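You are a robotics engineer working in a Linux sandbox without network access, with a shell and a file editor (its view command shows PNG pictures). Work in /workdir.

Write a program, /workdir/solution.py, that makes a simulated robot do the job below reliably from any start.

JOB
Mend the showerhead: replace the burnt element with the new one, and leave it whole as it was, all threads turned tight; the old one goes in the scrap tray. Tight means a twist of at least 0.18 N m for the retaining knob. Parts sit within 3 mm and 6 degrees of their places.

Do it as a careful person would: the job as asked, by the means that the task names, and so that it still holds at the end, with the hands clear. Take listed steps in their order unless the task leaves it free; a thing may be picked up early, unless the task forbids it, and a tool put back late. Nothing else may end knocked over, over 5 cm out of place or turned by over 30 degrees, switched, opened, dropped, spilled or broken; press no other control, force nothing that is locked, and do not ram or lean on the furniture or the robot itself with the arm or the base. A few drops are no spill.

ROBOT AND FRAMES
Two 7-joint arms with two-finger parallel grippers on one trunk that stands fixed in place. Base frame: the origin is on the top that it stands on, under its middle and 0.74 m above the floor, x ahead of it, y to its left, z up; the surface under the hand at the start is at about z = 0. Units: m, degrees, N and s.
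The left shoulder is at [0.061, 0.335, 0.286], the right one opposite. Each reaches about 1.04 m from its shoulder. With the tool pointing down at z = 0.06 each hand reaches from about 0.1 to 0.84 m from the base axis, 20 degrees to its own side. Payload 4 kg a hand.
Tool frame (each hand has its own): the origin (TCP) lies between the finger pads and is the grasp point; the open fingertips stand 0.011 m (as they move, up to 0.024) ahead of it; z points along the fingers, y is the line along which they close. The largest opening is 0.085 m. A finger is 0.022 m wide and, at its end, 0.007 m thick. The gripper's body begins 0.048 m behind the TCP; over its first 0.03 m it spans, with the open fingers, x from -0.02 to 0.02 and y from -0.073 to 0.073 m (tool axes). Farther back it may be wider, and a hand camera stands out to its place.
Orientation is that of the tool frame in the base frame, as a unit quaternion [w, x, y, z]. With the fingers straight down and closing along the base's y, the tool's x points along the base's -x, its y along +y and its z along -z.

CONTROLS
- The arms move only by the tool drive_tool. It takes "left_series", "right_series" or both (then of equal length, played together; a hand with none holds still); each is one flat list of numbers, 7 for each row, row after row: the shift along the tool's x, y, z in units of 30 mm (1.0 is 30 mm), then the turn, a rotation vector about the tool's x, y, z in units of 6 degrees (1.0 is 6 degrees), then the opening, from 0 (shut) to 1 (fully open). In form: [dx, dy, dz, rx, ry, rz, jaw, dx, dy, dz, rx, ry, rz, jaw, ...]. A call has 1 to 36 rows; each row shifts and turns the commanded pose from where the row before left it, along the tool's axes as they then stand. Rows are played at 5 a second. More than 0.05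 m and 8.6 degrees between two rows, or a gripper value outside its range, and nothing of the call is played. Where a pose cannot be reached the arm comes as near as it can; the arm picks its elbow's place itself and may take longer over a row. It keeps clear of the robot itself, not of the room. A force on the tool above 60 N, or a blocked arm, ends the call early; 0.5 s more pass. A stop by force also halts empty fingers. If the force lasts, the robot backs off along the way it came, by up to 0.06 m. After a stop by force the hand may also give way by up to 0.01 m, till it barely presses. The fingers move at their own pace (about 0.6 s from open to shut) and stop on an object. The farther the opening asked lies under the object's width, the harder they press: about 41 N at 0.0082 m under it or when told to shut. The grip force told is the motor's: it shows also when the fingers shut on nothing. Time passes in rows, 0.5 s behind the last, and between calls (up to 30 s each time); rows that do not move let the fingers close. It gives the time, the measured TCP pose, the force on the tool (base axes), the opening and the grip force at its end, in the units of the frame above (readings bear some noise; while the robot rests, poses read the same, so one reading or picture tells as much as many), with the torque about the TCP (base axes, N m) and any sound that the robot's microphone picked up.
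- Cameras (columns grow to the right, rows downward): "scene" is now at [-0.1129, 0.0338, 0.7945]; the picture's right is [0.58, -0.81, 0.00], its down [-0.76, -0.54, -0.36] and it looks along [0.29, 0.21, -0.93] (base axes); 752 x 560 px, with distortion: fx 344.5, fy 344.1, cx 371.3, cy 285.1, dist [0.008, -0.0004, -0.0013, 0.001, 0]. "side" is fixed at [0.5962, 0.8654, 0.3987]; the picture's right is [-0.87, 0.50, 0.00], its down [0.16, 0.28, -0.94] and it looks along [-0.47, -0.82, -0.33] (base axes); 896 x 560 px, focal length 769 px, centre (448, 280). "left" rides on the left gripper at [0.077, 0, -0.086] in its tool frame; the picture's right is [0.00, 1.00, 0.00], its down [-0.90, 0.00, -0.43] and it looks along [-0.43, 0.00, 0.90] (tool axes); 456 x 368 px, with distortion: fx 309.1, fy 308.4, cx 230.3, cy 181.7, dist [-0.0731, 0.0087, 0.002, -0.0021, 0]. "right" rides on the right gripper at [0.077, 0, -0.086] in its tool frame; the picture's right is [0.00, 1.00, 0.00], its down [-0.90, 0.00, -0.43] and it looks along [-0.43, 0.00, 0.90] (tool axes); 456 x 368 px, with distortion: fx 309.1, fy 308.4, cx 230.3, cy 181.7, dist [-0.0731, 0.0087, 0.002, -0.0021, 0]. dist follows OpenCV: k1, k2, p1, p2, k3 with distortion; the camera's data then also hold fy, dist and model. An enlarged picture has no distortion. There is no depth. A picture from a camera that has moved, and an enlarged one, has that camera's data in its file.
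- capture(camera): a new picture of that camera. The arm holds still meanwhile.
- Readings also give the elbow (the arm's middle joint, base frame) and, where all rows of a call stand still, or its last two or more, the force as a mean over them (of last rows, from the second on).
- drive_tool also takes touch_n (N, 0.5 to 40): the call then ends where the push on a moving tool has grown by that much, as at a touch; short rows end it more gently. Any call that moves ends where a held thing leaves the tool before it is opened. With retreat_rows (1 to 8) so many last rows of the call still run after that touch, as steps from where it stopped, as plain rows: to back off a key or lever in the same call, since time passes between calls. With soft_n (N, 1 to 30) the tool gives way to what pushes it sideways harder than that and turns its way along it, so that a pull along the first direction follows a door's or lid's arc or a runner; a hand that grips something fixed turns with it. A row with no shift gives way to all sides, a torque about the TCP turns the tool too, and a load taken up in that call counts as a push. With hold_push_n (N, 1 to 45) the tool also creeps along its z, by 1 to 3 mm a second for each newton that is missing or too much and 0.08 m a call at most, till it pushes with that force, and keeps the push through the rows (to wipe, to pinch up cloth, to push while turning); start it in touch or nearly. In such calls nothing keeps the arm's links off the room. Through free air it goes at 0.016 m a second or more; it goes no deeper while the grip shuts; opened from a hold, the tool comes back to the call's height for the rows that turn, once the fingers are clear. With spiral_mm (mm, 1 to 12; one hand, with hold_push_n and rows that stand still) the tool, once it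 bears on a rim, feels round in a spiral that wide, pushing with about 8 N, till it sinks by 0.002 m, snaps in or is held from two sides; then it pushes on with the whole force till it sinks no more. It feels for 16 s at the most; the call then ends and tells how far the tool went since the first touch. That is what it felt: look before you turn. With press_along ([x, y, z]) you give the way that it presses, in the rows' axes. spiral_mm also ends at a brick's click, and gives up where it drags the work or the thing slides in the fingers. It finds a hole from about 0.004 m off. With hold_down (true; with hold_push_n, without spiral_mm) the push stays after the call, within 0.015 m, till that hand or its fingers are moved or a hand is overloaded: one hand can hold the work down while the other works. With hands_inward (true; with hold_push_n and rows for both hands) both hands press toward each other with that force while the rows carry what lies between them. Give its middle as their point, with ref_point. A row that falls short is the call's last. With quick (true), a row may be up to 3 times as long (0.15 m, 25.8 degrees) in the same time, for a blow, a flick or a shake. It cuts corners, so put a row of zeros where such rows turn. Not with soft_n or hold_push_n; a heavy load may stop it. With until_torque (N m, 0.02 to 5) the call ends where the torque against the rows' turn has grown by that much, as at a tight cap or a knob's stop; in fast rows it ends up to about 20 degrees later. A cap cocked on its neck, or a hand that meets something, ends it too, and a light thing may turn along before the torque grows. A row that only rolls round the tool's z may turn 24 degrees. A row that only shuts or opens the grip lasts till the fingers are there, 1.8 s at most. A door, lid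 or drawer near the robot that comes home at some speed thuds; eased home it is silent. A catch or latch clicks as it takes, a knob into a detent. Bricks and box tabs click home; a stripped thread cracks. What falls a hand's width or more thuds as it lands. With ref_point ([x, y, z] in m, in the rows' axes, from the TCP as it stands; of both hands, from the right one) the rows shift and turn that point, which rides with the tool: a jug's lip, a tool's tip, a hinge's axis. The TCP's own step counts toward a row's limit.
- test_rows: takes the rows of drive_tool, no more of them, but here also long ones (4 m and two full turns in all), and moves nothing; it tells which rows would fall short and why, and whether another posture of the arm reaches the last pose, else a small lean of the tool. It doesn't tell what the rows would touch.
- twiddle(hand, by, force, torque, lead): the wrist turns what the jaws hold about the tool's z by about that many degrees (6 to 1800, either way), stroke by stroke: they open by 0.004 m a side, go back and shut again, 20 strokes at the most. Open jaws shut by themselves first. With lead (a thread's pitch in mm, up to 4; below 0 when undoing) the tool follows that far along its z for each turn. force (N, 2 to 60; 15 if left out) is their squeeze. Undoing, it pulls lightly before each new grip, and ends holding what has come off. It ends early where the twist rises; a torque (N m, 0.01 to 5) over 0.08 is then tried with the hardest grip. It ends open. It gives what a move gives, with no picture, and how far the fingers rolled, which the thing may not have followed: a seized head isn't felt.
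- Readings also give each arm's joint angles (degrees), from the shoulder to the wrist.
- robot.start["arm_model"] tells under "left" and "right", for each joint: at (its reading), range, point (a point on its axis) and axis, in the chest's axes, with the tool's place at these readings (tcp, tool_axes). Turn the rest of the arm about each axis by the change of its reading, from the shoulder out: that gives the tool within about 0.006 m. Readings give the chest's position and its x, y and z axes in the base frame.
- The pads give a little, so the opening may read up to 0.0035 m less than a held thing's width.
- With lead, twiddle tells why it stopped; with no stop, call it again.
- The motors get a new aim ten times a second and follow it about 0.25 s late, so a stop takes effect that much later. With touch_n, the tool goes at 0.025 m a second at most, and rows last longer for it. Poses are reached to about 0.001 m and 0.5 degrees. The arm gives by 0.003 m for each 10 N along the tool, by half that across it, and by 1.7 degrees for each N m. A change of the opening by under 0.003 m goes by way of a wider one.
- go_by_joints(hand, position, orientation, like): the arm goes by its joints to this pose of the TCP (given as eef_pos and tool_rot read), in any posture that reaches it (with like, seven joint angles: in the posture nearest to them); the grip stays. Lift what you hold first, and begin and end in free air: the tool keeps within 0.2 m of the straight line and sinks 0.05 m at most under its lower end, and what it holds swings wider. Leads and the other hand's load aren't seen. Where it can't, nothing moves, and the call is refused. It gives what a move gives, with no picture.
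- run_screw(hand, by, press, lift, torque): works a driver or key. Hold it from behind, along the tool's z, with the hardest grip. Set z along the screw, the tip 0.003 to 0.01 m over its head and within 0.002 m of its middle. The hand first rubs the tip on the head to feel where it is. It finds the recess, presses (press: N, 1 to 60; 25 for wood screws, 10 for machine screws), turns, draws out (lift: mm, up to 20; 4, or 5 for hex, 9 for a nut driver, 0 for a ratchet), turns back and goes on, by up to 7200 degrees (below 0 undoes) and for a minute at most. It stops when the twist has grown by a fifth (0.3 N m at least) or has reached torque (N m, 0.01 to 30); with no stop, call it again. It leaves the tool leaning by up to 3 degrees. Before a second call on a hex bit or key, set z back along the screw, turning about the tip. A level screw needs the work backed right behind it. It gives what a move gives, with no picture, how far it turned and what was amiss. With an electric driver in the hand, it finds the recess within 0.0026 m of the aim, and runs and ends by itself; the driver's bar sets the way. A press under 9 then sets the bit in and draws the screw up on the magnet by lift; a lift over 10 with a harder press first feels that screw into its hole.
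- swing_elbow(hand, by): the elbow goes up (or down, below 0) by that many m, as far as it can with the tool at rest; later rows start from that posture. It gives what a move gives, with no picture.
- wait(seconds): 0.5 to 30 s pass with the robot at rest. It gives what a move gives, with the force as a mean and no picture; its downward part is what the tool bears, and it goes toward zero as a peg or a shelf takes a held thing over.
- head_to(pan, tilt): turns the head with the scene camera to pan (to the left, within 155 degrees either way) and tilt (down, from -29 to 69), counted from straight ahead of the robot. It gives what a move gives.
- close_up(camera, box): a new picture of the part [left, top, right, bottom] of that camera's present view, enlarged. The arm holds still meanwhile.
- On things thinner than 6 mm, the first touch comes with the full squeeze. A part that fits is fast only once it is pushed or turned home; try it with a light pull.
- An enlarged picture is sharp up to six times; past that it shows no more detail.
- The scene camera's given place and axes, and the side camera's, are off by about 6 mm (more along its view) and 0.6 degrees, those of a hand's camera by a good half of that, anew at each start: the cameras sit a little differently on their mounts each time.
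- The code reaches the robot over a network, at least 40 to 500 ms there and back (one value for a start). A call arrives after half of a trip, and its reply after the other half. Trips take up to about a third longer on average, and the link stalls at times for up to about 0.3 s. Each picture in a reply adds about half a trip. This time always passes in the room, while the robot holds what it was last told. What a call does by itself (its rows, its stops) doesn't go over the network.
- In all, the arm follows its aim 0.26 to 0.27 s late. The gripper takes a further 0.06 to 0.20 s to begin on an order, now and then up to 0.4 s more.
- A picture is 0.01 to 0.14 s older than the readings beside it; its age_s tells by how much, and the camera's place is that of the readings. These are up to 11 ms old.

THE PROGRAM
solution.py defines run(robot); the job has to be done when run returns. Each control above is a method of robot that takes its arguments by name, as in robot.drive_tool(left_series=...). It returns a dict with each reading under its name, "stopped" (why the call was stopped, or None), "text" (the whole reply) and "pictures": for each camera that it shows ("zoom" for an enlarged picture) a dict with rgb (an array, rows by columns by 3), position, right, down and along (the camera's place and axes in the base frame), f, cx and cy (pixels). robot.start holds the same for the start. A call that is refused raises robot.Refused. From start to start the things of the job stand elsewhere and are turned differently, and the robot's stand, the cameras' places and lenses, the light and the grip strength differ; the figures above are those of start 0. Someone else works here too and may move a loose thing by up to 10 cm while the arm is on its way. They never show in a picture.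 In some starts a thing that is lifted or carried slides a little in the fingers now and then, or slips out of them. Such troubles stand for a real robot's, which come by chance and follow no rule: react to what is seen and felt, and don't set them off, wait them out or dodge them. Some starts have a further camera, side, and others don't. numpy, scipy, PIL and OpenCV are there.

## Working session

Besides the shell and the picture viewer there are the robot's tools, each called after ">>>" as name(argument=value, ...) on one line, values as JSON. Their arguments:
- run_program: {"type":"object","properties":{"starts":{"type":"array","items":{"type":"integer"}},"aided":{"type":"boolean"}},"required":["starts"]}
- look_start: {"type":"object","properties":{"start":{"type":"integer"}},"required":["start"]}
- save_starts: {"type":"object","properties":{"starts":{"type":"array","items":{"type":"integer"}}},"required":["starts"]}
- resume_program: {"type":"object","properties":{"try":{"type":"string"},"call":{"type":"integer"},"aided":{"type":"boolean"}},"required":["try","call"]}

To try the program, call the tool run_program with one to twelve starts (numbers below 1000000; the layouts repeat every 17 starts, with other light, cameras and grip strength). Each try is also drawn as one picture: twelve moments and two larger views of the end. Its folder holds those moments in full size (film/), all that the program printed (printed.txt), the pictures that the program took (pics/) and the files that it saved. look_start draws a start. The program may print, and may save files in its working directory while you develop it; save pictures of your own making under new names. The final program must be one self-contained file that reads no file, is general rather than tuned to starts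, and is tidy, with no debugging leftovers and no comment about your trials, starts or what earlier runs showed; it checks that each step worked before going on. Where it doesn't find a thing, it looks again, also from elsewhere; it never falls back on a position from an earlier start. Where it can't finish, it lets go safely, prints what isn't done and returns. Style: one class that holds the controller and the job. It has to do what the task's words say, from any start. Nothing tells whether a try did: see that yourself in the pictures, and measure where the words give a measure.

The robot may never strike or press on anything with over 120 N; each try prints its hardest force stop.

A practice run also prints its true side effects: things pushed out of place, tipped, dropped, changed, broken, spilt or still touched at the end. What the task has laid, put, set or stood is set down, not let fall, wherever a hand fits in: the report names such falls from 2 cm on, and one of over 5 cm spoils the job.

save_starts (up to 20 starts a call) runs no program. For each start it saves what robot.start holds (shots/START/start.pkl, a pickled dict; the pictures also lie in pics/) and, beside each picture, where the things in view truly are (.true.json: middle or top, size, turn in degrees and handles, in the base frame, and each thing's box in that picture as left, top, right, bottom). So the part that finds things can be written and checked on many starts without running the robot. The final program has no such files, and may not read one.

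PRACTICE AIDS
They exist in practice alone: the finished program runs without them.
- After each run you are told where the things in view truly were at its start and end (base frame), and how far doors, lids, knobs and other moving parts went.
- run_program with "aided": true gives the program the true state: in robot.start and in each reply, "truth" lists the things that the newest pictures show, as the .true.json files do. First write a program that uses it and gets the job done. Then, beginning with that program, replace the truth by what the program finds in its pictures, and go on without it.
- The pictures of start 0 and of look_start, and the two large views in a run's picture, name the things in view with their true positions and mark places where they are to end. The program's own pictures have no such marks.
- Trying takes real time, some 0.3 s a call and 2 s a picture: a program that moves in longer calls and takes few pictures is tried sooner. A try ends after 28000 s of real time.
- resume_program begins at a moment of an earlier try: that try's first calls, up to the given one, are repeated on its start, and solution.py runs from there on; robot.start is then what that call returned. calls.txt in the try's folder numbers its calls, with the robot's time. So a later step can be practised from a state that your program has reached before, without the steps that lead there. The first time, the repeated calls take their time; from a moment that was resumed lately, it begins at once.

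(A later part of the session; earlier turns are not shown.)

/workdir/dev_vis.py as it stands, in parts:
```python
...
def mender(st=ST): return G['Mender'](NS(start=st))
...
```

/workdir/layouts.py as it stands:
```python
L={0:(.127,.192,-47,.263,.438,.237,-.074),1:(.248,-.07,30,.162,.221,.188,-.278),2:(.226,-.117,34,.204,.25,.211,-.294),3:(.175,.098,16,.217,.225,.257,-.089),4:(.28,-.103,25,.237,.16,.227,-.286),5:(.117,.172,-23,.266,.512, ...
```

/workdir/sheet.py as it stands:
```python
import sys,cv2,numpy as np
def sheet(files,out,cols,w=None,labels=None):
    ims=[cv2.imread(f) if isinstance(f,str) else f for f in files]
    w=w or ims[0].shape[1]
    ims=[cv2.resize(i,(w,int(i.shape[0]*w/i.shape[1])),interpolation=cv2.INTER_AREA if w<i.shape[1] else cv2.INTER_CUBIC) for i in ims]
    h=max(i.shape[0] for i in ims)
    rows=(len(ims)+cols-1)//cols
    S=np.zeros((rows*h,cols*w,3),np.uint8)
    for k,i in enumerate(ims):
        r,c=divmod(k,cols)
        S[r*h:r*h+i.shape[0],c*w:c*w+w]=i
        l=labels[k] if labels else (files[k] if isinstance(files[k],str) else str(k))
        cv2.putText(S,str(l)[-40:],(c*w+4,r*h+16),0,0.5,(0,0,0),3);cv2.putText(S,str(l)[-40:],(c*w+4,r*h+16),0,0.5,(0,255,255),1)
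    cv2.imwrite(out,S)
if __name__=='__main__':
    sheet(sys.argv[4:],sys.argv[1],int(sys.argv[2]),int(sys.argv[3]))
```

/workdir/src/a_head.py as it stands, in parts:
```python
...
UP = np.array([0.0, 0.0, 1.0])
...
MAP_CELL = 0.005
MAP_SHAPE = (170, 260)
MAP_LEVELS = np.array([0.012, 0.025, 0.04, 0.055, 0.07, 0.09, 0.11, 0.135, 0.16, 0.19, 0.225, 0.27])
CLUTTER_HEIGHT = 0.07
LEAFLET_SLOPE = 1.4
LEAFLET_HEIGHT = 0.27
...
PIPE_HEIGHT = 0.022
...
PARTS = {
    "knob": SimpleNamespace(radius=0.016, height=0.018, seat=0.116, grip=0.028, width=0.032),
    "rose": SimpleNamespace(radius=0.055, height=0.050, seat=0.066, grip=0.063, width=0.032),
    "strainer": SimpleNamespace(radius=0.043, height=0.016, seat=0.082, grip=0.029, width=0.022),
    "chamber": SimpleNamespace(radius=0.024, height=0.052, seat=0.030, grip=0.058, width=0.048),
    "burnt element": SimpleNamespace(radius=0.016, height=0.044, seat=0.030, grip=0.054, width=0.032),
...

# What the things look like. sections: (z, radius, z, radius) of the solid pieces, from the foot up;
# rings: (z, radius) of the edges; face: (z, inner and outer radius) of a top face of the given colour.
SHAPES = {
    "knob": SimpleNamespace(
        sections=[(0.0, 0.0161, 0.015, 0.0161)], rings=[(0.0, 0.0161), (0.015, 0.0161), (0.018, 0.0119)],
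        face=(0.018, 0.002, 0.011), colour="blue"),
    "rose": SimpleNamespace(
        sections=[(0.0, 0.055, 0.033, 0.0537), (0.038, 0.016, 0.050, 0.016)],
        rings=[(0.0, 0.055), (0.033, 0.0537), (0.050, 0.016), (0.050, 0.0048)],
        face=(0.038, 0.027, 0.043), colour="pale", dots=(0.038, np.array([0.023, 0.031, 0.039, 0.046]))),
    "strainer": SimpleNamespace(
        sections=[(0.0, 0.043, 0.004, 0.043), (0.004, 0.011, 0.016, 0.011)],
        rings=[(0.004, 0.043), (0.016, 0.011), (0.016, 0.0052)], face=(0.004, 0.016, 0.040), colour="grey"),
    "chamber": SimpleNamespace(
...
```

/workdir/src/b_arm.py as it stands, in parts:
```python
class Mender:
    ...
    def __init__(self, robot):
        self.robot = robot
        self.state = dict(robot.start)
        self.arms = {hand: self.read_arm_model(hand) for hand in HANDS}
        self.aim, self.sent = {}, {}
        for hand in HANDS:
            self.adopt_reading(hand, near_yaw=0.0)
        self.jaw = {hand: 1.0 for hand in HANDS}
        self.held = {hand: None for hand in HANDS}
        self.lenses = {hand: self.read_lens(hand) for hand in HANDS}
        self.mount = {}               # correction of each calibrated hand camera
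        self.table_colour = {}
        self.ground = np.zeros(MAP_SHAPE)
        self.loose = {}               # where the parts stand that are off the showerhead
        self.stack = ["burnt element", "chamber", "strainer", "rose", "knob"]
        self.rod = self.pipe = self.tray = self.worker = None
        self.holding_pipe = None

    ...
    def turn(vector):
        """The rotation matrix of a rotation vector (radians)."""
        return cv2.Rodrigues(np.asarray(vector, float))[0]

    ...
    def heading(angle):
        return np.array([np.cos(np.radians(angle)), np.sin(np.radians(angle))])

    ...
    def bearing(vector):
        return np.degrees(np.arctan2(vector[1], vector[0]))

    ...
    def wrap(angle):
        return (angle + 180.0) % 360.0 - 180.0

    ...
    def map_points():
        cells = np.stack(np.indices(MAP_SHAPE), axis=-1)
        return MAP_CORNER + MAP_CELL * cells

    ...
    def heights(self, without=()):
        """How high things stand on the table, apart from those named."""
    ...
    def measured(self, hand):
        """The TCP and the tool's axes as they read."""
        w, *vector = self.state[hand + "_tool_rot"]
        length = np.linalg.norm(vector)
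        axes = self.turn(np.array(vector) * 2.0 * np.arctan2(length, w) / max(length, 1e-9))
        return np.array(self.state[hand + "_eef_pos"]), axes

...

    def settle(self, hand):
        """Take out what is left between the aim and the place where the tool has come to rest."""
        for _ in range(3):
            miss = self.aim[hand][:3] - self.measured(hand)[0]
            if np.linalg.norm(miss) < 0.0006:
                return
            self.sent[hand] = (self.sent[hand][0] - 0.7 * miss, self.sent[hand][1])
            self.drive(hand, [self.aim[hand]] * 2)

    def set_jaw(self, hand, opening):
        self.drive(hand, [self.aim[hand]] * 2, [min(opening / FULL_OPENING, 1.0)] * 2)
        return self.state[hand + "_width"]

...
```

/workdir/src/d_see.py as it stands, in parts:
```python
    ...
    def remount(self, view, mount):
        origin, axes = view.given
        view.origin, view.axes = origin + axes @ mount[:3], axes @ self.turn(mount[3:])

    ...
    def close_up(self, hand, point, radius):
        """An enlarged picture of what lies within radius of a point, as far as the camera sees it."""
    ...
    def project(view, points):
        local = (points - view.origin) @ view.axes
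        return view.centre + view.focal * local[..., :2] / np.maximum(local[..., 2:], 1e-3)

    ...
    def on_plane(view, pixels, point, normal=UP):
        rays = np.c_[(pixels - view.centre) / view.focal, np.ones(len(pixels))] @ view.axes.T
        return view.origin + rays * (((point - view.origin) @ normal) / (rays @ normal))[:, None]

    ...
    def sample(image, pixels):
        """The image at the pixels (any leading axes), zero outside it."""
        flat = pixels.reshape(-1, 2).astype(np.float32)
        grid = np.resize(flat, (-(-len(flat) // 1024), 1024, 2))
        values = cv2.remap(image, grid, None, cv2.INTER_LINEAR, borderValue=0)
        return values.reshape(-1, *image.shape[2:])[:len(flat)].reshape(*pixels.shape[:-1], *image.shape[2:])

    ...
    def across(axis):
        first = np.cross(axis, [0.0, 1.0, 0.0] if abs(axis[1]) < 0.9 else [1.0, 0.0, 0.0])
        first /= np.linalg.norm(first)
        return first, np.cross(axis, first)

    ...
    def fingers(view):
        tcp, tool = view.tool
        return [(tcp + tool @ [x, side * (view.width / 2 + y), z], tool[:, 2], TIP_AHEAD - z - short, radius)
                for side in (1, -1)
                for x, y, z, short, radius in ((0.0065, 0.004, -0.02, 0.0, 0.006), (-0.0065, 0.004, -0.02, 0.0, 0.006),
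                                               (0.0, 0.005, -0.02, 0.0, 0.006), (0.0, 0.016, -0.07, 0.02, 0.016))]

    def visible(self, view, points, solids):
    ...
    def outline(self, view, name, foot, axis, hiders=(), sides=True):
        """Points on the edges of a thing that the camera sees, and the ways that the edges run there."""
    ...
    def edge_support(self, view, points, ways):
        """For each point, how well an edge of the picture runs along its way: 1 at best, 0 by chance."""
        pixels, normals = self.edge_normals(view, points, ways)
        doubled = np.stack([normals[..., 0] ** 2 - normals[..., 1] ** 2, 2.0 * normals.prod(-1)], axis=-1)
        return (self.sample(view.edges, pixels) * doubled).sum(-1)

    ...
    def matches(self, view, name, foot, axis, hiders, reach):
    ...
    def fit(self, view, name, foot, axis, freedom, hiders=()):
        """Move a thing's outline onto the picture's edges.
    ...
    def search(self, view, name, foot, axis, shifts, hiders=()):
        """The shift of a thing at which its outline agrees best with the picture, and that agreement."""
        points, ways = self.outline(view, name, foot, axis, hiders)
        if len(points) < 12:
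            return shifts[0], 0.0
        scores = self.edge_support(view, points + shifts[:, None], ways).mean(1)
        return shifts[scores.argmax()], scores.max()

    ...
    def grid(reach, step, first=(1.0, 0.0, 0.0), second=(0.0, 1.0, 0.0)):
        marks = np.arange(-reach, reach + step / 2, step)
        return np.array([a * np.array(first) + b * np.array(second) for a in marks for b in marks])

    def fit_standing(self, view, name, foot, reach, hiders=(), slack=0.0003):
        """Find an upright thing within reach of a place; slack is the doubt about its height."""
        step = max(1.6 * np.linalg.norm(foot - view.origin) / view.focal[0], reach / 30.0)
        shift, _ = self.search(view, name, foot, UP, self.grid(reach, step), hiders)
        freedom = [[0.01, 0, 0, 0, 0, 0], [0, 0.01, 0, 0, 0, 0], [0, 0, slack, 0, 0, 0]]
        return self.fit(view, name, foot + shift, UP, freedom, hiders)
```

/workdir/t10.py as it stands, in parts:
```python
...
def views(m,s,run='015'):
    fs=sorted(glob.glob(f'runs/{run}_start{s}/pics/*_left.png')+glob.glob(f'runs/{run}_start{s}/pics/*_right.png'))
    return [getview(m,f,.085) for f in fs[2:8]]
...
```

```bash
cd /workdir && cat t6.py; cat t7.py | head -30; python t6.py 2>&1 | cut -c1-170 | tail -32
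```

```text
from dev_vis import *
from sheet import sheet
import time
m=mender(); m.mount['right']=np.load('mount3.npy'); UP=G['UP']
P9='runs/009_start3/pics/';P11='runs/011_start3/pics/'
C=(.175,.098)
L=[(P9+'102_zoom','rose',C,.066,.068),(P9+'101_right','rose',C,.066,.068),('runs/003_start3/pics/004_right','knob',C,.116,.085),(P9+'122_zoom','strainer',C,.082,.068),(P9+'141_zoom','chamber',C,.03,.068),(P9+'141_zoom','body',C,0,.068),(P9+'161_zoom','burnt element',C,.03,.068),
(P11+'229_zoom','body',C,0,.047),(P11+'228_right','body',C,0,.047),(P11+'233_zoom','new element',(.217,.225),0,.047),(P11+'232_right','new element',(.217,.225),0,.047),(P11+'266_zoom','new element',C,.03,.047),(P11+'270_zoom','chamber',(.39,-.124),0,.062),(P11+'287_zoom','strainer',(.385,-.029),0,.043),(P11+'304_zoom','rose',(.109,-.039),0,.047),('runs/012_start3/pics/323_zoom','knob',(.322,.008),0,.043)]
ims=[]
for f,n,xy,z,w in L:
    v=getview(m,f+'.png',w); t=time.time(); foot=np.r_[xy,z]
    a=m.fit_standing(v,n,foot+[.004,-.003,0],.01); t=time.time()-t; b=m.fit_standing(v,n,foot+[.004,-.003,0],.01,slack=.005)
    print(f[-10:],n,((a.foot-foot)*1000).round(1),round(a.score,2),a.points,((b.foot-foot)*1000).round(1),round(b.score,2),round(t,2))
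    ims.append(draw(m,v,[(n,a.foot,a.axis,())]))
sheet(ims,'v/a.png',4,456)
from dev_vis import *
from sheet import sheet
m=mender(); m.mount['right']=np.load('mount3.npy'); UP=G['UP']
v=getview(m,'runs/012_start3/pics/323_zoom.png',.043); v2=getview(m,'runs/003_start3/pics/004_right.png',.085);v3=getview(m,'runs/003_start3/pics/006_right.png',.085)
K=G['SHAPES']['knob']
for r in(.0155,.016,.0163):
  for zs in(.013,.014,.015):
    for rt in(.012,.0125):
      K.sections=[(0,r,zs,r)]; K.rings=[(0,r),(zs,r),(.018,rt)]
      o=[m.fit_standing(w,'knob',np.array(f),.004,slack=.005) for w,f in((v,[.322,.008,0]),(v2,[.175,.098,.116]),(v3,[.175,.098,.116]))]
      print(r,zs,rt,[((a.foot*1000).round(1),round(a.score,2)) for a in o])
s/102_zoom rose [0.3 0.1 0.7] 0.83 120 [0.3 0.1 0.8] 0.82 0.2
/101_right rose [ 0.2 -0.   0.3] 0.78 141 [ 0.2 -0.   0.5] 0.78 0.15
/004_right knob [-0.7 -0.7  0. ] 0.8 72 [-1.  -0.6  0.5] 0.79 0.06
s/122_zoom strainer [0.4 0.  0.1] 0.71 93 [0.3 0.1 0.5] 0.71 0.07
s/141_zoom chamber [ 0.5 -0.6  0.1] 0.8 90 [ 0.4 -0.6  0.3] 0.8 0.07
s/141_zoom body [ 0.5 -0.7  0.1] 0.89 163 [ 0.5 -0.7  0.2] 0.89 0.1
s/161_zoom burnt element [ 0.7 -0.6 -0. ] 0.76 76 [ 0.8 -0.6 -0.2] 0.76 0.05
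s/229_zoom body [ 0.8 -0.8  0.2] 0.92 152 [ 0.7 -0.8  0.4] 0.92 0.07
/228_right body [ 0.5 -0.7  0. ] 0.93 188 [ 0.5 -0.7  0.1] 0.93 0.05
s/233_zoom new element [ 0.1 -0.4  0. ] 0.95 76 [ 0.  -0.4  0.2] 0.95 0.07
/232_right new element [-0.4 -0.6 -0. ] 0.94 76 [-0.3 -0.7 -0.2] 0.94 0.05
s/266_zoom new element [-0.5 -0.9  0. ] 0.7 76 [-0.5 -0.9  0.2] 0.7 0.07
s/270_zoom chamber [-0.  -0.9  0.2] 0.91 90 [-0.1 -0.8  0.5] 0.91 0.09
s/287_zoom strainer [ 0.9 -0.9  0.4] 0.96 89 [ 0.7 -0.9  0.6] 0.96 0.1
s/304_zoom rose [-0.4 -0.6  0.4] 0.93 113 [-0.4 -0.6  0.4] 0.93 0.19
s/323_zoom knob [ 0.8 -0.4  0. ] 0.78 73 [ 0.6 -0.1  0.7] 0.78 0.08
```

```bash
cd /workdir && cat > src/e_find.py <<'EOF'

    # ------------------------------------------------------------ finding things

    @staticmethod
    def chroma(view):
        return view.log[..., ::2] - view.log[..., 1:2]

    def learn_table_colour(self, hand, views):
        """The table's colour in this hand's camera: the most common one on the plane of the table."""
        points = self.grid(0.4, 0.01)
        points = points[points[:, 0] > 0.0]
        samples = np.vstack([
            self.sample(self.chroma(view), self.project(view, points[self.visible(view, points, self.fingers(view))]))
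            for view in views])
        counts, reds, blues = np.histogram2d(*samples.T, bins=np.arange(-1.0, 1.0, 0.03))
        red, blue = np.unravel_index(ndimage.gaussian_filter(counts, 1.0).argmax(), counts.shape)
        near = np.linalg.norm(samples - [reds[red], blues[blue]] - 0.015, axis=1) < 0.1
        self.table_colour[hand] = np.median(samples[near], axis=0)

    def coloured(self, view, colour):
        """A picture that is 1 where the view has this colour."""
        *middle, tolerance = COLOURS[colour]
        distance = np.linalg.norm(self.chroma(view) - self.table_colour[view.hand] - middle, axis=2)
        return (distance < tolerance).astype(np.float32)

    def seat(self, name, rod=None):
        """Where the foot of the body or of a part is when it sits on the showerhead."""
        return np.r_[(self.rod if rod is None else rod)[:2], 0.0 if name == "body" else PARTS[name].seat]

    def held_pose(self, hand):
        """The foot and the axis of what a hand holds."""
        tcp, tool = self.measured(hand)
        return tcp + tool @ self.held[hand].foot, tool @ self.held[hand].axis

    def hiders(self, hand, name, foot):
        """The solids that may hide a thing at this place from a hand's camera."""
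        held = self.held[hand]
        solids = self.solids(held.name, *self.held_pose(hand)) if held else []
        rod = foot if name in ("body", "pipe", *self.stack) else self.rod
        for other in ("body", *self.stack) if rod is not None else ():
            solids += self.solids(other, self.seat(other, rod)) if other != name else []
        return solids

    def face_points(self, name):
        height, inner, outer = SHAPES[name].face
        return np.array([[*(self.heading(30.0 * k) * (outer if k % 2 else inner)), height] for k in range(12)])

    def has_colour(self, view, name, foot):
        points = foot + self.face_points(name)
        points = points[self.visible(view, points, [*self.fingers(view), *self.hiders(view.hand, name, foot)])]
        colour = self.sample(self.coloured(view, SHAPES[name].colour), self.project(view, points))
        return len(points) >= 3 and colour.mean() > 0.45

    def confirm(self, view, name, foot, reach, slack=0.0003):
        """The fit of an upright thing that is expected within reach of a place, if it is there; else None."""
        found = self.fit_standing(view, name, foot, reach, self.hiders(view.hand, name, foot), slack)
        good = found.score > GOOD_FIT and found.points >= 25 and self.has_colour(view, name, found.foot)
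        return found if good else None

    def find(self, view, name, height):
        """The best fit of an upright thing with its foot at this height, anywhere in the picture; else None."""
        shape, (rows, columns) = SHAPES[name], view.rgb.shape[:2]
        pixels = np.mgrid[0:columns:2, 0:rows:2].reshape(2, -1).T
        feet = self.on_plane(view, pixels, (height + shape.face[0]) * UP) - shape.face[0] * UP
        possible = (np.abs(feet[:, 0] - 0.25) < 0.3) & (np.abs(feet[:, 1]) < 0.62)
        taken = [(place, PARTS[other].radius) for other, place in self.loose.items() if other != name]
        if self.rod is not None and name not in ("body", *self.stack):
            taken.append((self.rod, 0.055))
        for place, radius in taken:
            possible &= np.linalg.norm(feet[:, :2] - place[:2], axis=1) > radius
        feet = feet[possible]
        colour = self.sample(self.coloured(view, shape.colour), self.project(view, feet[:, None] + self.face_points(name)))
        feet = feet[colour.mean(1) > 0.5]
        if len(feet) == 0:
            return None
        circle = np.array([[*self.heading(angle), 0.0] for angle in np.arange(0.0, 360.0, 18.0)])
        rings = [z * UP + radius * circle for z, radius in shape.rings if z > shape.face[0] - 0.006]
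        ways = np.tile(np.cross(UP, circle), (len(rings), 1))
        scores = self.edge_support(view, feet[:, None] + np.vstack(rings), ways).mean(1)
        fits = []
        while scores.max() > 0.15 and len(fits) < 4:
            foot = feet[scores.argmax()]
            scores[np.linalg.norm(feet - foot, axis=1) < 0.012] = 0.0
            fits.append(self.confirm(view, name, foot, 0.004, slack=0.003))
        return max(filter(None, fits), key=self.merit, default=None)

    @staticmethod
    def merit(found):
        return found.score * found.points / (found.points + 20.0)

    def fit_pipe(self, view, rod):
        """The direction in which the pipe leaves the showerhead, and the merit of that fit."""
        foot, hiders = np.r_[rod[:2], PIPE_HEIGHT], self.hiders(view.hand, "pipe", rod)
        pale, blocking = self.coloured(view, "pale"), [*hiders, *self.fingers(view)]

        def stripe(angle):
            along, aside = np.r_[self.heading(angle), 0.0], np.r_[self.heading(angle + 90.0), 0.0]
            points = foot + np.linspace(0.07, 0.115, 8)[:, None, None] * along + np.outer([-0.02, -0.008, 0.008, 0.02], aside)
            shown = self.visible(view, points.reshape(-1, 3), blocking).reshape(-1, 4)
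            return (self.sample(pale, self.project(view, points)) * shown * [-1, 1, 1, -1]).sum()

        def support(angle):
            return self.edge_support(view, *self.outline(view, "pipe", foot, np.r_[self.heading(angle), 0.0], hiders)).sum()

        rough = max(range(-180, 180, 3), key=stripe)
        if stripe(rough) < 3.0:
            return rough, 0.0
        angle = max(rough + np.arange(-5.0, 5.1, 0.7), key=support)
        freedom = [[0, 0, 0, 0, 0, 0.05], [0.001, 0, 0, 0, 0, 0], [0, 0.001, 0, 0, 0, 0]]
        found = self.fit(view, "pipe", foot, np.r_[self.heading(angle), 0.0], freedom, hiders)
        return self.bearing(found.foot[:2] + 0.1 * found.axis[:2] - rod[:2]), self.merit(found)

    def find_tray(self, view, colour):
        """The cells of the map that a tray of this colour covers, as far as the picture shows it; else None."""
        points = np.dstack([self.map_points(), np.full(MAP_SHAPE, TRAY_HEIGHT / 2.0)])
        cells = self.sample(self.coloured(view, colour), self.project(view, points)) > 0.5
        labels, count = ndimage.label(ndimage.binary_opening(cells, iterations=2))
        if count == 0:
            return None
        hull = cv2.convexHull(np.argwhere(labels == np.bincount(labels[labels > 0]).argmax())[:, ::-1].astype(np.int32))
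        short, long = sorted(MAP_CELL * np.array(cv2.minAreaRect(hull)[1]))
        return cv2.fillConvexPoly(np.zeros(MAP_SHAPE, np.uint8), hull, 1) > 0 if 0.06 < short and long < 0.19 else None

    def deepest(self, cells):
        """The place that lies deepest inside these cells of the map, and its distance from their edge."""
        depth = ndimage.distance_transform_edt(cells) * MAP_CELL
        middle = self.map_points()[depth > depth.max() - MAP_CELL].mean(0)
        return middle, depth.max()

    # -------------------------------------------------------- filling in the map

    def unhidden(self, view):
        """A picture that is 0 where the hand and the things with known places cover the table."""
        solids = self.fingers(view) + self.hiders(view.hand, None, None)
        if self.rod is not None:
            solids += self.solids("pipe", np.r_[self.rod, PIPE_HEIGHT], np.r_[self.heading(self.pipe), 0.0])
        for name, place in self.loose.items():
            solids += self.solids(name, place)
        mask = np.ones(view.rgb.shape[:2], np.float32)
        angles = np.linspace(0.0, 2.0 * np.pi, 16, endpoint=False)[:, None]
        for foot, axis, length, radius in solids:
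            first, second = self.across(axis)
            ring = foot + (radius + 0.01) * (np.cos(angles) * first + np.sin(angles) * second)
            pixels = self.project(view, np.vstack([ring - 0.005 * axis, ring + (length + 0.01) * axis]))
            cv2.fillConvexPoly(mask, cv2.convexHull(np.clip(pixels, -1e4, 1e4).astype(np.int32)), 0.0)
        return mask

    def add_to_map(self, view):
        """Where a picture shows the bare table, nothing stands anywhere along the line of sight."""
        shown, table = self.unhidden(view), self.coloured(view, "table")
        bare = cv2.erode(table, np.ones((5, 5))) * shown
        for level, height in enumerate(OPEN_LEVELS):
            pixels = self.project(view, np.dstack([self.map_points(), np.full(MAP_SHAPE, height)]))
            self.open_at[level] |= self.sample(bare, pixels) > 0.5
            if level == 0:
                self.covered |= self.sample(cv2.erode(1.0 - table, np.ones((3, 3))) * shown, pixels) > 0.5
        for colour in ("red", "yellow"):
            cells = self.find_tray(view, colour)
            if cells is not None:
                self.in_tray |= cells
        self.open_at[0] &= ~self.in_tray
        self.update_ground()

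    def update_ground(self):
        """Heights from the lines of sight. Wide things ahead, like the leaflet, rise from their edge."""
        carved = np.where(self.open_at.any(0), OPEN_LEVELS[self.open_at.argmax(0)], CLUTTER_HEIGHT) * self.covered
        ramp = LEAFLET_SLOPE * MAP_CELL * ndimage.distance_transform_edt(~self.open_at[0])
        self.ground = np.maximum(carved, np.minimum(ramp, LEAFLET_HEIGHT) * (self.map_points()[..., 0] > LEAFLET_FROM))
        near_tray = ndimage.binary_dilation(self.in_tray, iterations=3)
        self.ground[near_tray] = np.minimum(self.ground[near_tray], TRAY_HEIGHT)
        self.ground[self.in_tray] = TRAY_HEIGHT

    # --------------------------------------------------------------- calibration

    def fit_mount(self, hand, views, name, foot):
        """Correct a camera's place on its hand, so that pictures of one thing from several sides agree."""
        sights = []
        for view in views:
            found = self.confirm(view, name, foot, 0.018, slack=0.005)
            if found:
                points, *rest = self.matches(view, name, found.foot, UP, self.hiders(hand, name, found.foot), 0.0006)
                sights.append((view, np.linalg.norm(found.foot - view.origin) / view.focal[0], points - found.foot, *rest))
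        if len(sights) < 2:
            return None
        doubt = np.array([0.0035] * 3 + [0.006] * 3 + [0.02, 0.02, 0.0002 if name in self.stack else 0.002])

        def errors(unknowns):
            changes, columns = unknowns * doubt, [unknowns * 0.3]
            for view, scale, points, normals, targets, weights in sights:
                self.remount(view, changes[:6])
                misses = ((self.project(view, foot + changes[6:] + points) - targets) * normals).sum(1) * scale
                columns.append(np.arcsinh(misses / 0.0002) * np.sqrt(8.0 * weights / weights.sum()))
            return np.concatenate(columns)

        changes = optimize.least_squares(errors, np.zeros(9), diff_step=None, x_scale=1.0).x * doubt
        self.mount[hand] = changes[:6]
        return foot + changes[6:]

    def fit_held(self, hand):
        """See how the part sits between the fingers."""
        held = self.held[hand]
        part, (foot, axis), tool = PARTS[held.name], self.held_pose(hand), self.measured(hand)[1]
        view = self.close_up(hand, foot + part.height / 2.0 * axis, part.radius + 0.022)
        shifts = self.grid(0.016, 0.001, tool[:, 0], tool[:, 2])
        starts = []
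        for lean in (0.0, -4.0, 4.0, -8.0, 8.0, -13.0, 13.0, -19.0, 19.0):
            leaning = self.turn(np.radians(lean) * tool[:, 1]) @ axis
            lowered = foot + part.height * (axis - leaning)
            shift, score = self.search(view, held.name, lowered, leaning, shifts)
            starts.append((score - 0.006 * abs(lean) - 5.0 * np.linalg.norm(shift), lowered + shift, leaning))
        _, foot, axis = max(starts, key=lambda start: start[0])
        zero = np.zeros(3)
        freedom = [np.r_[0.005 * tool[:, 0], zero], np.r_[0.0005 * tool[:, 1], zero], np.r_[0.005 * tool[:, 2], zero],
                   np.r_[zero, 0.03 * tool[:, 1]]]
        found = self.fit(view, held.name, foot, axis, freedom)
        if found.score > 0.4:
            held.foot, held.axis = tool.T @ (found.foot - self.measured(hand)[0]), tool.T @ found.axis
        return found.score > 0.4
EOF
python - <<'EOF'
s=open('/workdir/src/a_head.py').read()
s=s.replace('''CLUTTER_HEIGHT = 0.07
''','''OPEN_LEVELS = np.array([0.0, 0.012, 0.025, 0.04, 0.055])
CLUTTER_HEIGHT = 0.07
TRAY_HEIGHT = 0.024
LEAFLET_FROM = 0.36
''')
s=s.replace('''# What the things look like.''','''# Colours: the logs of red and of blue over green, counted from those of the table, and a tolerance.
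COLOURS = {"table": (0.0, 0.0, 0.09), "blue": (-0.24, 0.28, 0.22), "pale": (0.22, -0.12, 0.14),
           "dark": (0.3, -0.15, 0.25), "red": (1.02, -0.2, 0.26), "yellow": (0.43, -1.25, 0.28)}
GOOD_FIT = 0.5

# What the things look like.''')
s=s.replace('colour="grey"','colour="pale"')
open('/workdir/src/a_head.py','w').write(s)
s=open('/workdir/src/b_arm.py').read()
s=s.replace('''        self.ground = np.zeros(MAP_SHAPE)
''','''        self.ground = np.zeros(MAP_SHAPE)
        self.open_at = np.zeros((len(OPEN_LEVELS), *MAP_SHAPE), bool)
        self.covered, self.in_tray = np.zeros((2, *MAP_SHAPE), bool)
''')
a=s.index('    def settle('); b=s.index('    def set_jaw(')
s=s[:a]+s[b:]
open('/workdir/src/b_arm.py','w').write(s)
EOF
cat > t11.py <<'EOF'
from dev_vis import *
from layouts import L
from t10 import views
from sheet import sheet
import time,sys
ims=[]
for s in (0,1,2,4,5,6,8,9,12,13,14,16):
    m=mender(); V=views(m,s); l=L[s]; t0=time.time()
    for h in('left','right'): m.learn_table_colour(h,[v for v in V if v.hand==h])
    R=[m.find(v,'rose',.066) for v in V]
    f=lambda r,xy: '-' if r is None else f"{np.linalg.norm(r.foot[:2]-xy)*1000:.0f}/{r.score:.2f}/{r.points}"
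    P=[m.fit_pipe(v,r.foot) for v,r in zip(V,R) if r]
    print(s,'rose',*[f(r,l[:2]) for r in R],'pipe',*[f"{m.wrap(a-l[2]):.1f}/{b:.2f}" for a,b in P])
    m.rod=max(filter(None,R),key=m.merit).foot[:2]; m.pipe=max(P,key=lambda p:p[1])[0]
    E=[m.find(v,'new element',.002) for v in V]; Tr=[m.find_tray(v,'red') for v in V]
    print('   el',*[f(r,l[3:5]) for r in E],'tray',*['-' if c is None else f"{np.linalg.norm(m.deepest(c)[0]-l[5:])*1000:.0f}/{m.deepest(c)[1]*1000:.0f}" for c in Tr],round(time.time()-t0,1))
    e=max(filter(None,E),key=m.merit,default=None)
    if e: m.loose['new element']=e.foot
    for v in V: m.add_to_map(v)
    H=m.heights(); im=cv2.applyColorMap(np.uint8(np.sqrt(H/.27)*255),cv2.COLORMAP_TURBO); im[m.open_at[0]&(H==0)]=(255,255,255); ims.append(np.ascontiguousarray(im[::-1,::-1]))
sheet(ims,'v/a.png',3,520)
EOF
python t11.py
```

```text
0 rose - - 5/0.72/120 - - - pipe 1.2/0.27
   el 6/0.88/77 4/0.85/78 5/0.85/68 - - - tray - - 4/62 - 20/53 7/60 8.3
1 rose - - 350/0.68/74 - 47/0.52/56 1/0.84/118 pipe -133.4/0.03 24.2/0.18 0.0/0.12
   el 11/0.65/78 9/0.74/77 7/0.84/77 - 532/0.58/78 - tray - - 52/35 2/65 3/65 15/55 8.5Traceback (most recent call last):
  File "/workdir/t11.py", line 10, in <module>
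    R=[m.find(v,'rose',.066) for v in V]
       ~~~~~~^^^^^^^^^^^^^^^
  File "src", line 906, in find
  File "src", line 879, in confirm
  File "src", line 873, in has_colour
  File "src", line 649, in sample
cv2.error: OpenCV(4.12.0) /io/opencv/modules/imgproc/src/imgwarp.cpp:1703: error: (-215:Assertion failed) !_map1.empty() in function 'remap'
```

View /workdir/v/a.png

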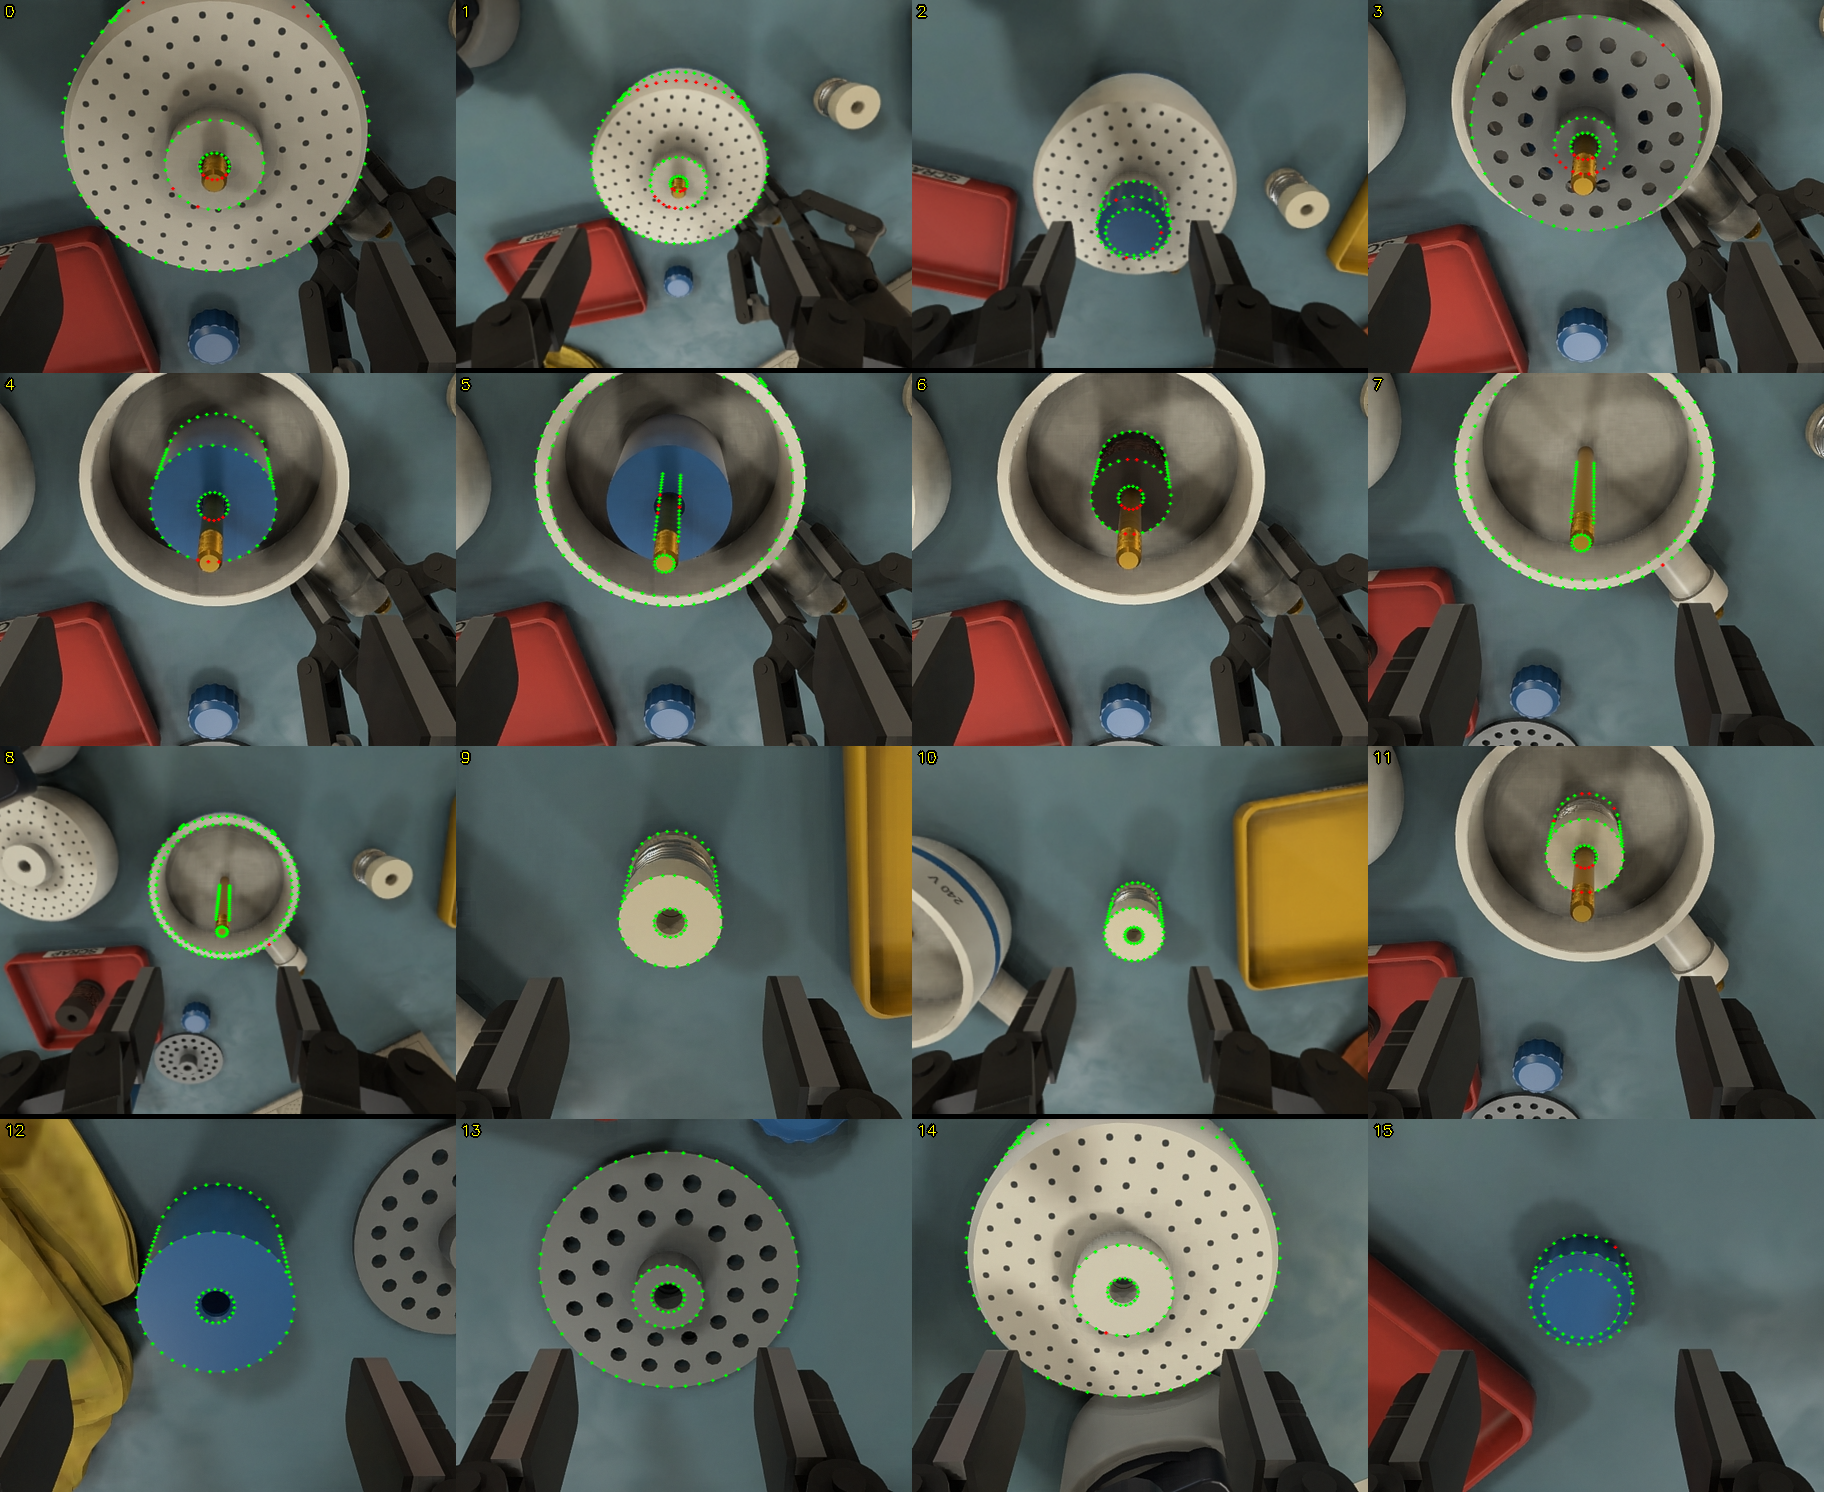

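```bash
cd /workdir && python - <<'EOF'
s=open('/workdir/src/d_see.py').read()
s=s.replace('''        grid = np.resize(flat, (-(-len(flat) // 1024), 1024, 2))
''','''        grid = np.resize(flat, (len(flat) // 1024 + 1, 1024, 2))
''')
open('/workdir/src/d_see.py','w').write(s)
s=open('/workdir/t11.py').read()
s=s.replace("R=[m.find(v,'rose',.066) for v in V]","K=[m.find(v,'knob',.116) for v in V]; R=[k and m.confirm(v,'rose',m.seat('rose',k.foot),.004,.003) for v,k in zip(V,K)]")
s=s.replace("print(s,'rose',","print(s,'knob',*[f(r,l[:2]) for r in K],'rose',")
open('/workdir/t11.py','w').write(s)
EOF
python t11.py
```

```text
0 knob - 15/0.53/73 6/0.78/74 - - - rose - - 5/0.73/122 - - - pipe 1.2/0.27
   el 6/0.88/77 4/0.85/78 5/0.85/68 - - - tray - - 4/62 - 20/53 7/60 4.3
1 knob - - - - - 0/0.81/61 rose - - - - - 1/0.84/118 pipe 0.0/0.12
   el 11/0.65/78 9/0.74/77 7/0.84/77 - 532/0.58/78 - tray - - 52/35 2/65 3/65 15/55 3.8
2 knob - - - - - 8/0.79/64 rose - - - - - 8/0.82/119 pipe 0.3/0.20
   el 4/0.71/78 4/0.74/77 5/0.86/46 - 650/0.52/75 653/0.64/77 tray - - - 16/63 10/67 13/58 3.7
4 knob - - 5/0.82/71 - 5/0.79/40 3/0.86/72 rose - - 6/0.70/82 - 5/0.53/59 3/0.88/116 pipe 1.1/0.29 -0.8/0.15 0.1/0.12
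   el - - 5/0.85/78 - 540/0.53/76 6/0.84/64 tray - - - 15/60 4/65 13/60 5.1
5 knob - - 1/0.76/72 - - - rose - - 2/0.75/122 - - - pipe 0.9/0.39
   el 2/0.86/77 2/0.81/39 - 1105/0.52/78 - - tray - - 1/60 - 24/49 4/65 3.8
6 knob - - - - - 4/0.76/61 rose - - - - - 3/0.70/94 pipe -3.0/0.36
   el 7/0.63/58 6/0.69/77 4/0.78/78 - 612/0.63/77 614/0.55/77 tray - - 6/61 37/45 24/46 1/65 4.0
8 knob - - 3/0.72/62 - - - rose - - 4/0.72/118 - - - pipe 1.6/0.23
   el 10/0.74/78 - 6/0.80/77 - - - tray - - 15/62 45/32 2/63 3/65 3.5
9 knob - - - - - - rose - - - - - - pipeTraceback (most recent call last):
  File "/workdir/t11.py", line 14, in <module>
    m.rod=max(filter(None,R),key=m.merit).foot[:2]; m.pipe=max(P,key=lambda p:p[1])[0]
          ~~~^^^^^^^^^^^^^^^^^^^^^^^^^^^^
ValueError: max() iterable argument is empty
```

View /workdir/v/a.png

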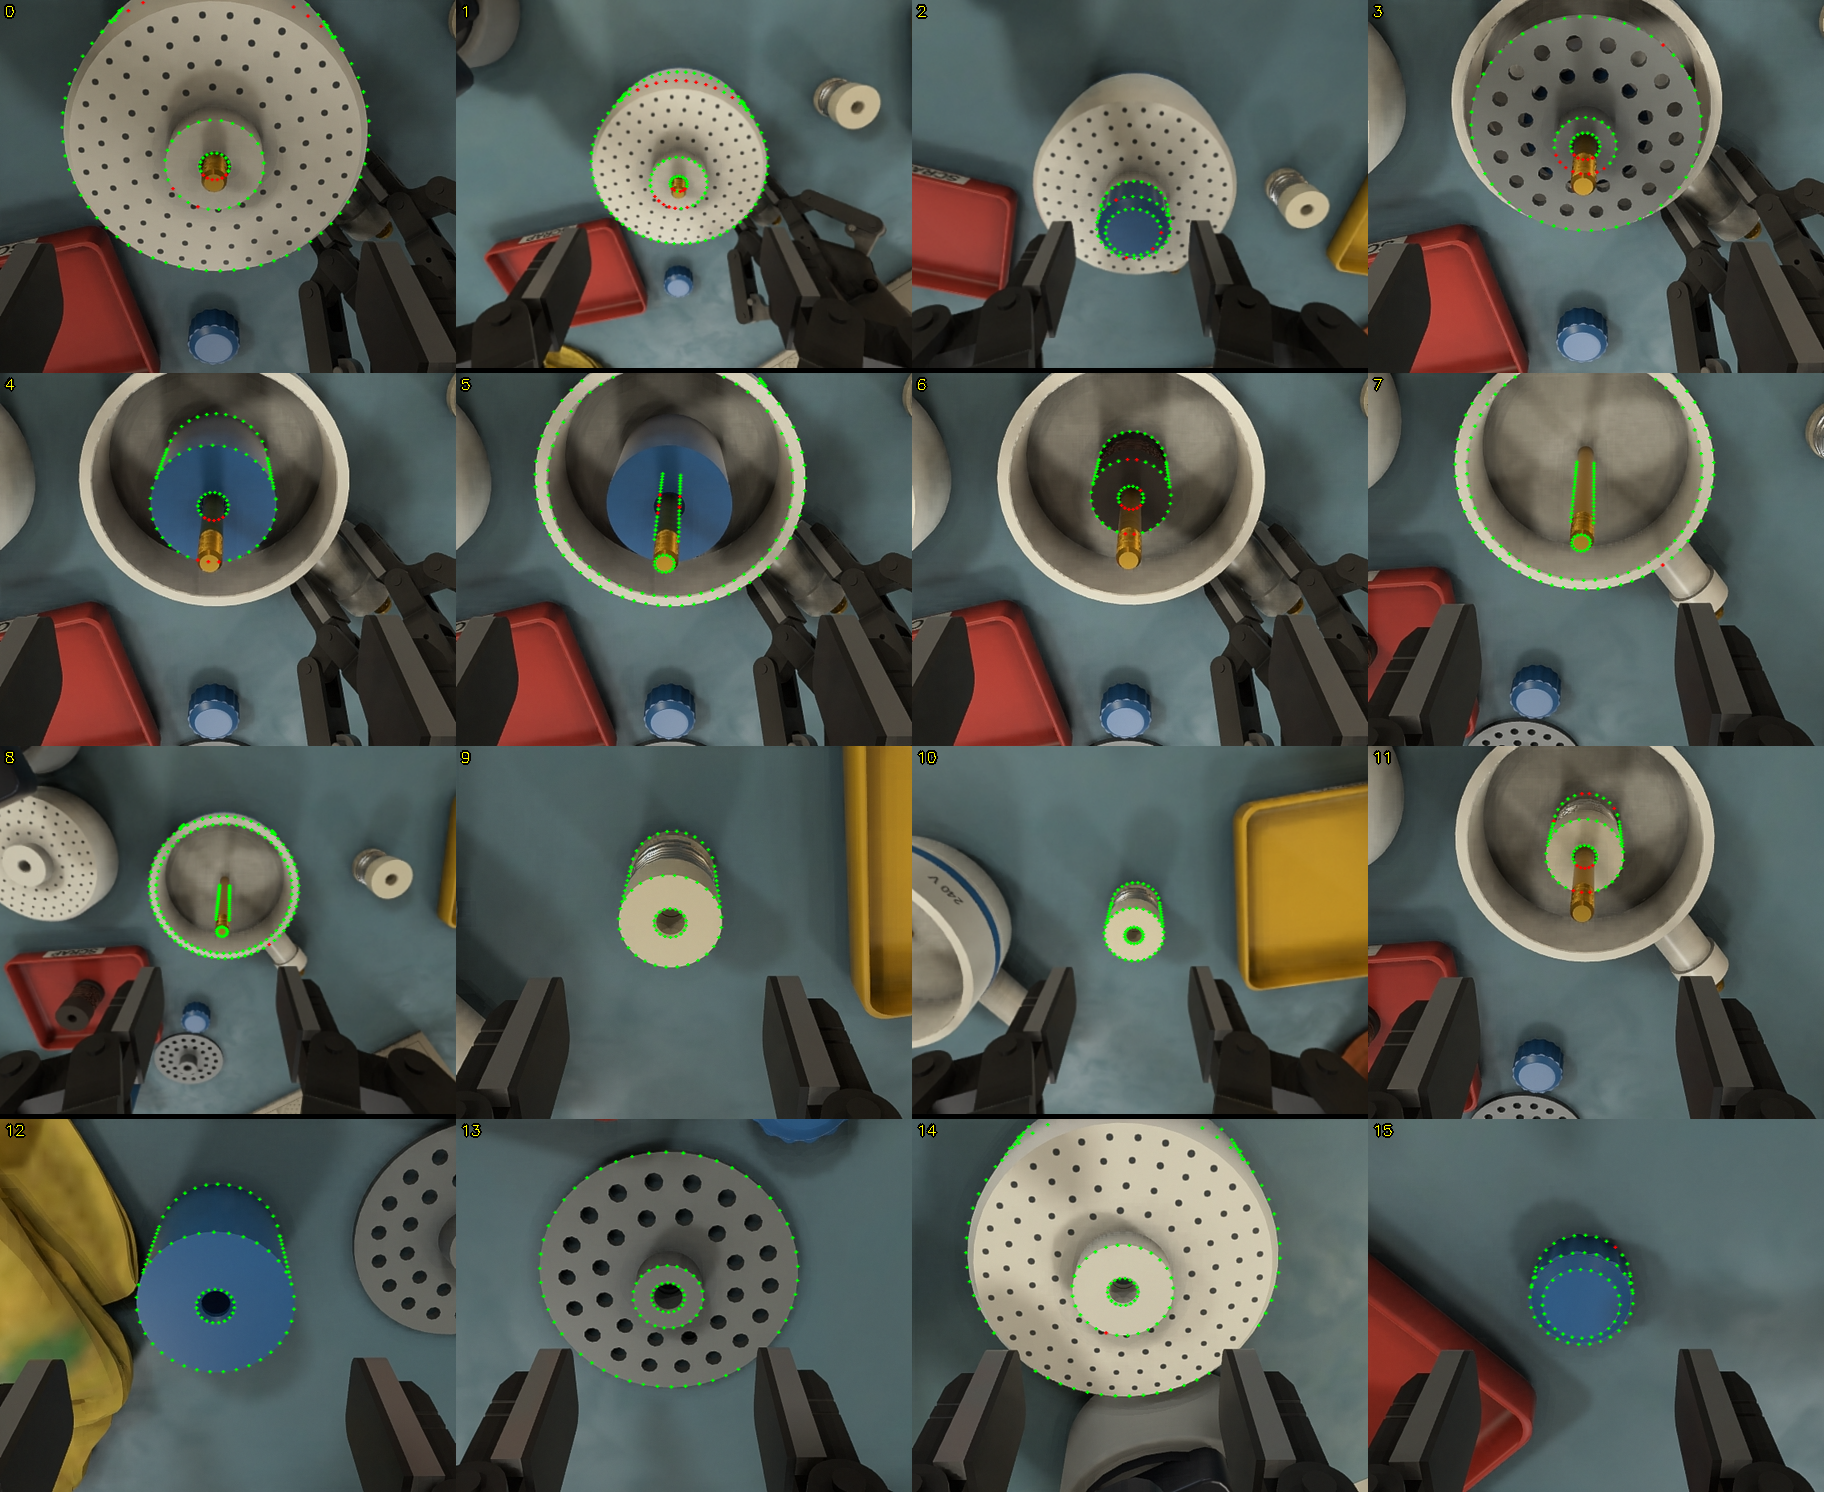

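```bash
cd /workdir && sed -i 's/fs\[2:8\]/fs[2:8+(s==9)]/' t10.py && python t11.py | tail -10
```

```text
9 knob - - - - - - 1/0.76/72 rose - - - - - - 2/0.82/113 pipe 0.5/0.15
   el - - 4/0.85/77 - 328/0.63/77 4/0.83/78 2/0.82/77 tray - - 32/46 17/51 26/50 6/62 40/35 3.9
12 knob - - - - - 6/0.77/73 rose - - - - - 6/0.75/121 pipe -0.7/0.33
   el - - 11/0.82/77 - - - tray - - 47/35 26/47 5/65 17/63 3.1
13 knob - - 4/0.77/61 - - - rose - - 4/0.76/120 - - - pipe -0.2/0.29
   el 3/0.76/78 3/0.81/77 - - 558/0.59/78 - tray - - 6/58 41/36 - 3/65 3.7
14 knob - - 8/0.79/73 - - - rose - - 6/0.75/121 - - - pipe -0.5/0.19
   el - - 7/0.78/77 - 576/0.57/77 - tray - - 28/50 29/50 16/60 5/65 3.7
16 knob - 20/0.52/40 2/0.77/62 - - - rose - 15/0.56/55 2/0.75/121 - - - pipe 164.0/0.00 -0.9/0.34
   el 3/0.72/38 1/0.78/77 1/0.83/77 - - - tray - - 5/63 - 27/50 3/63 4.0
```

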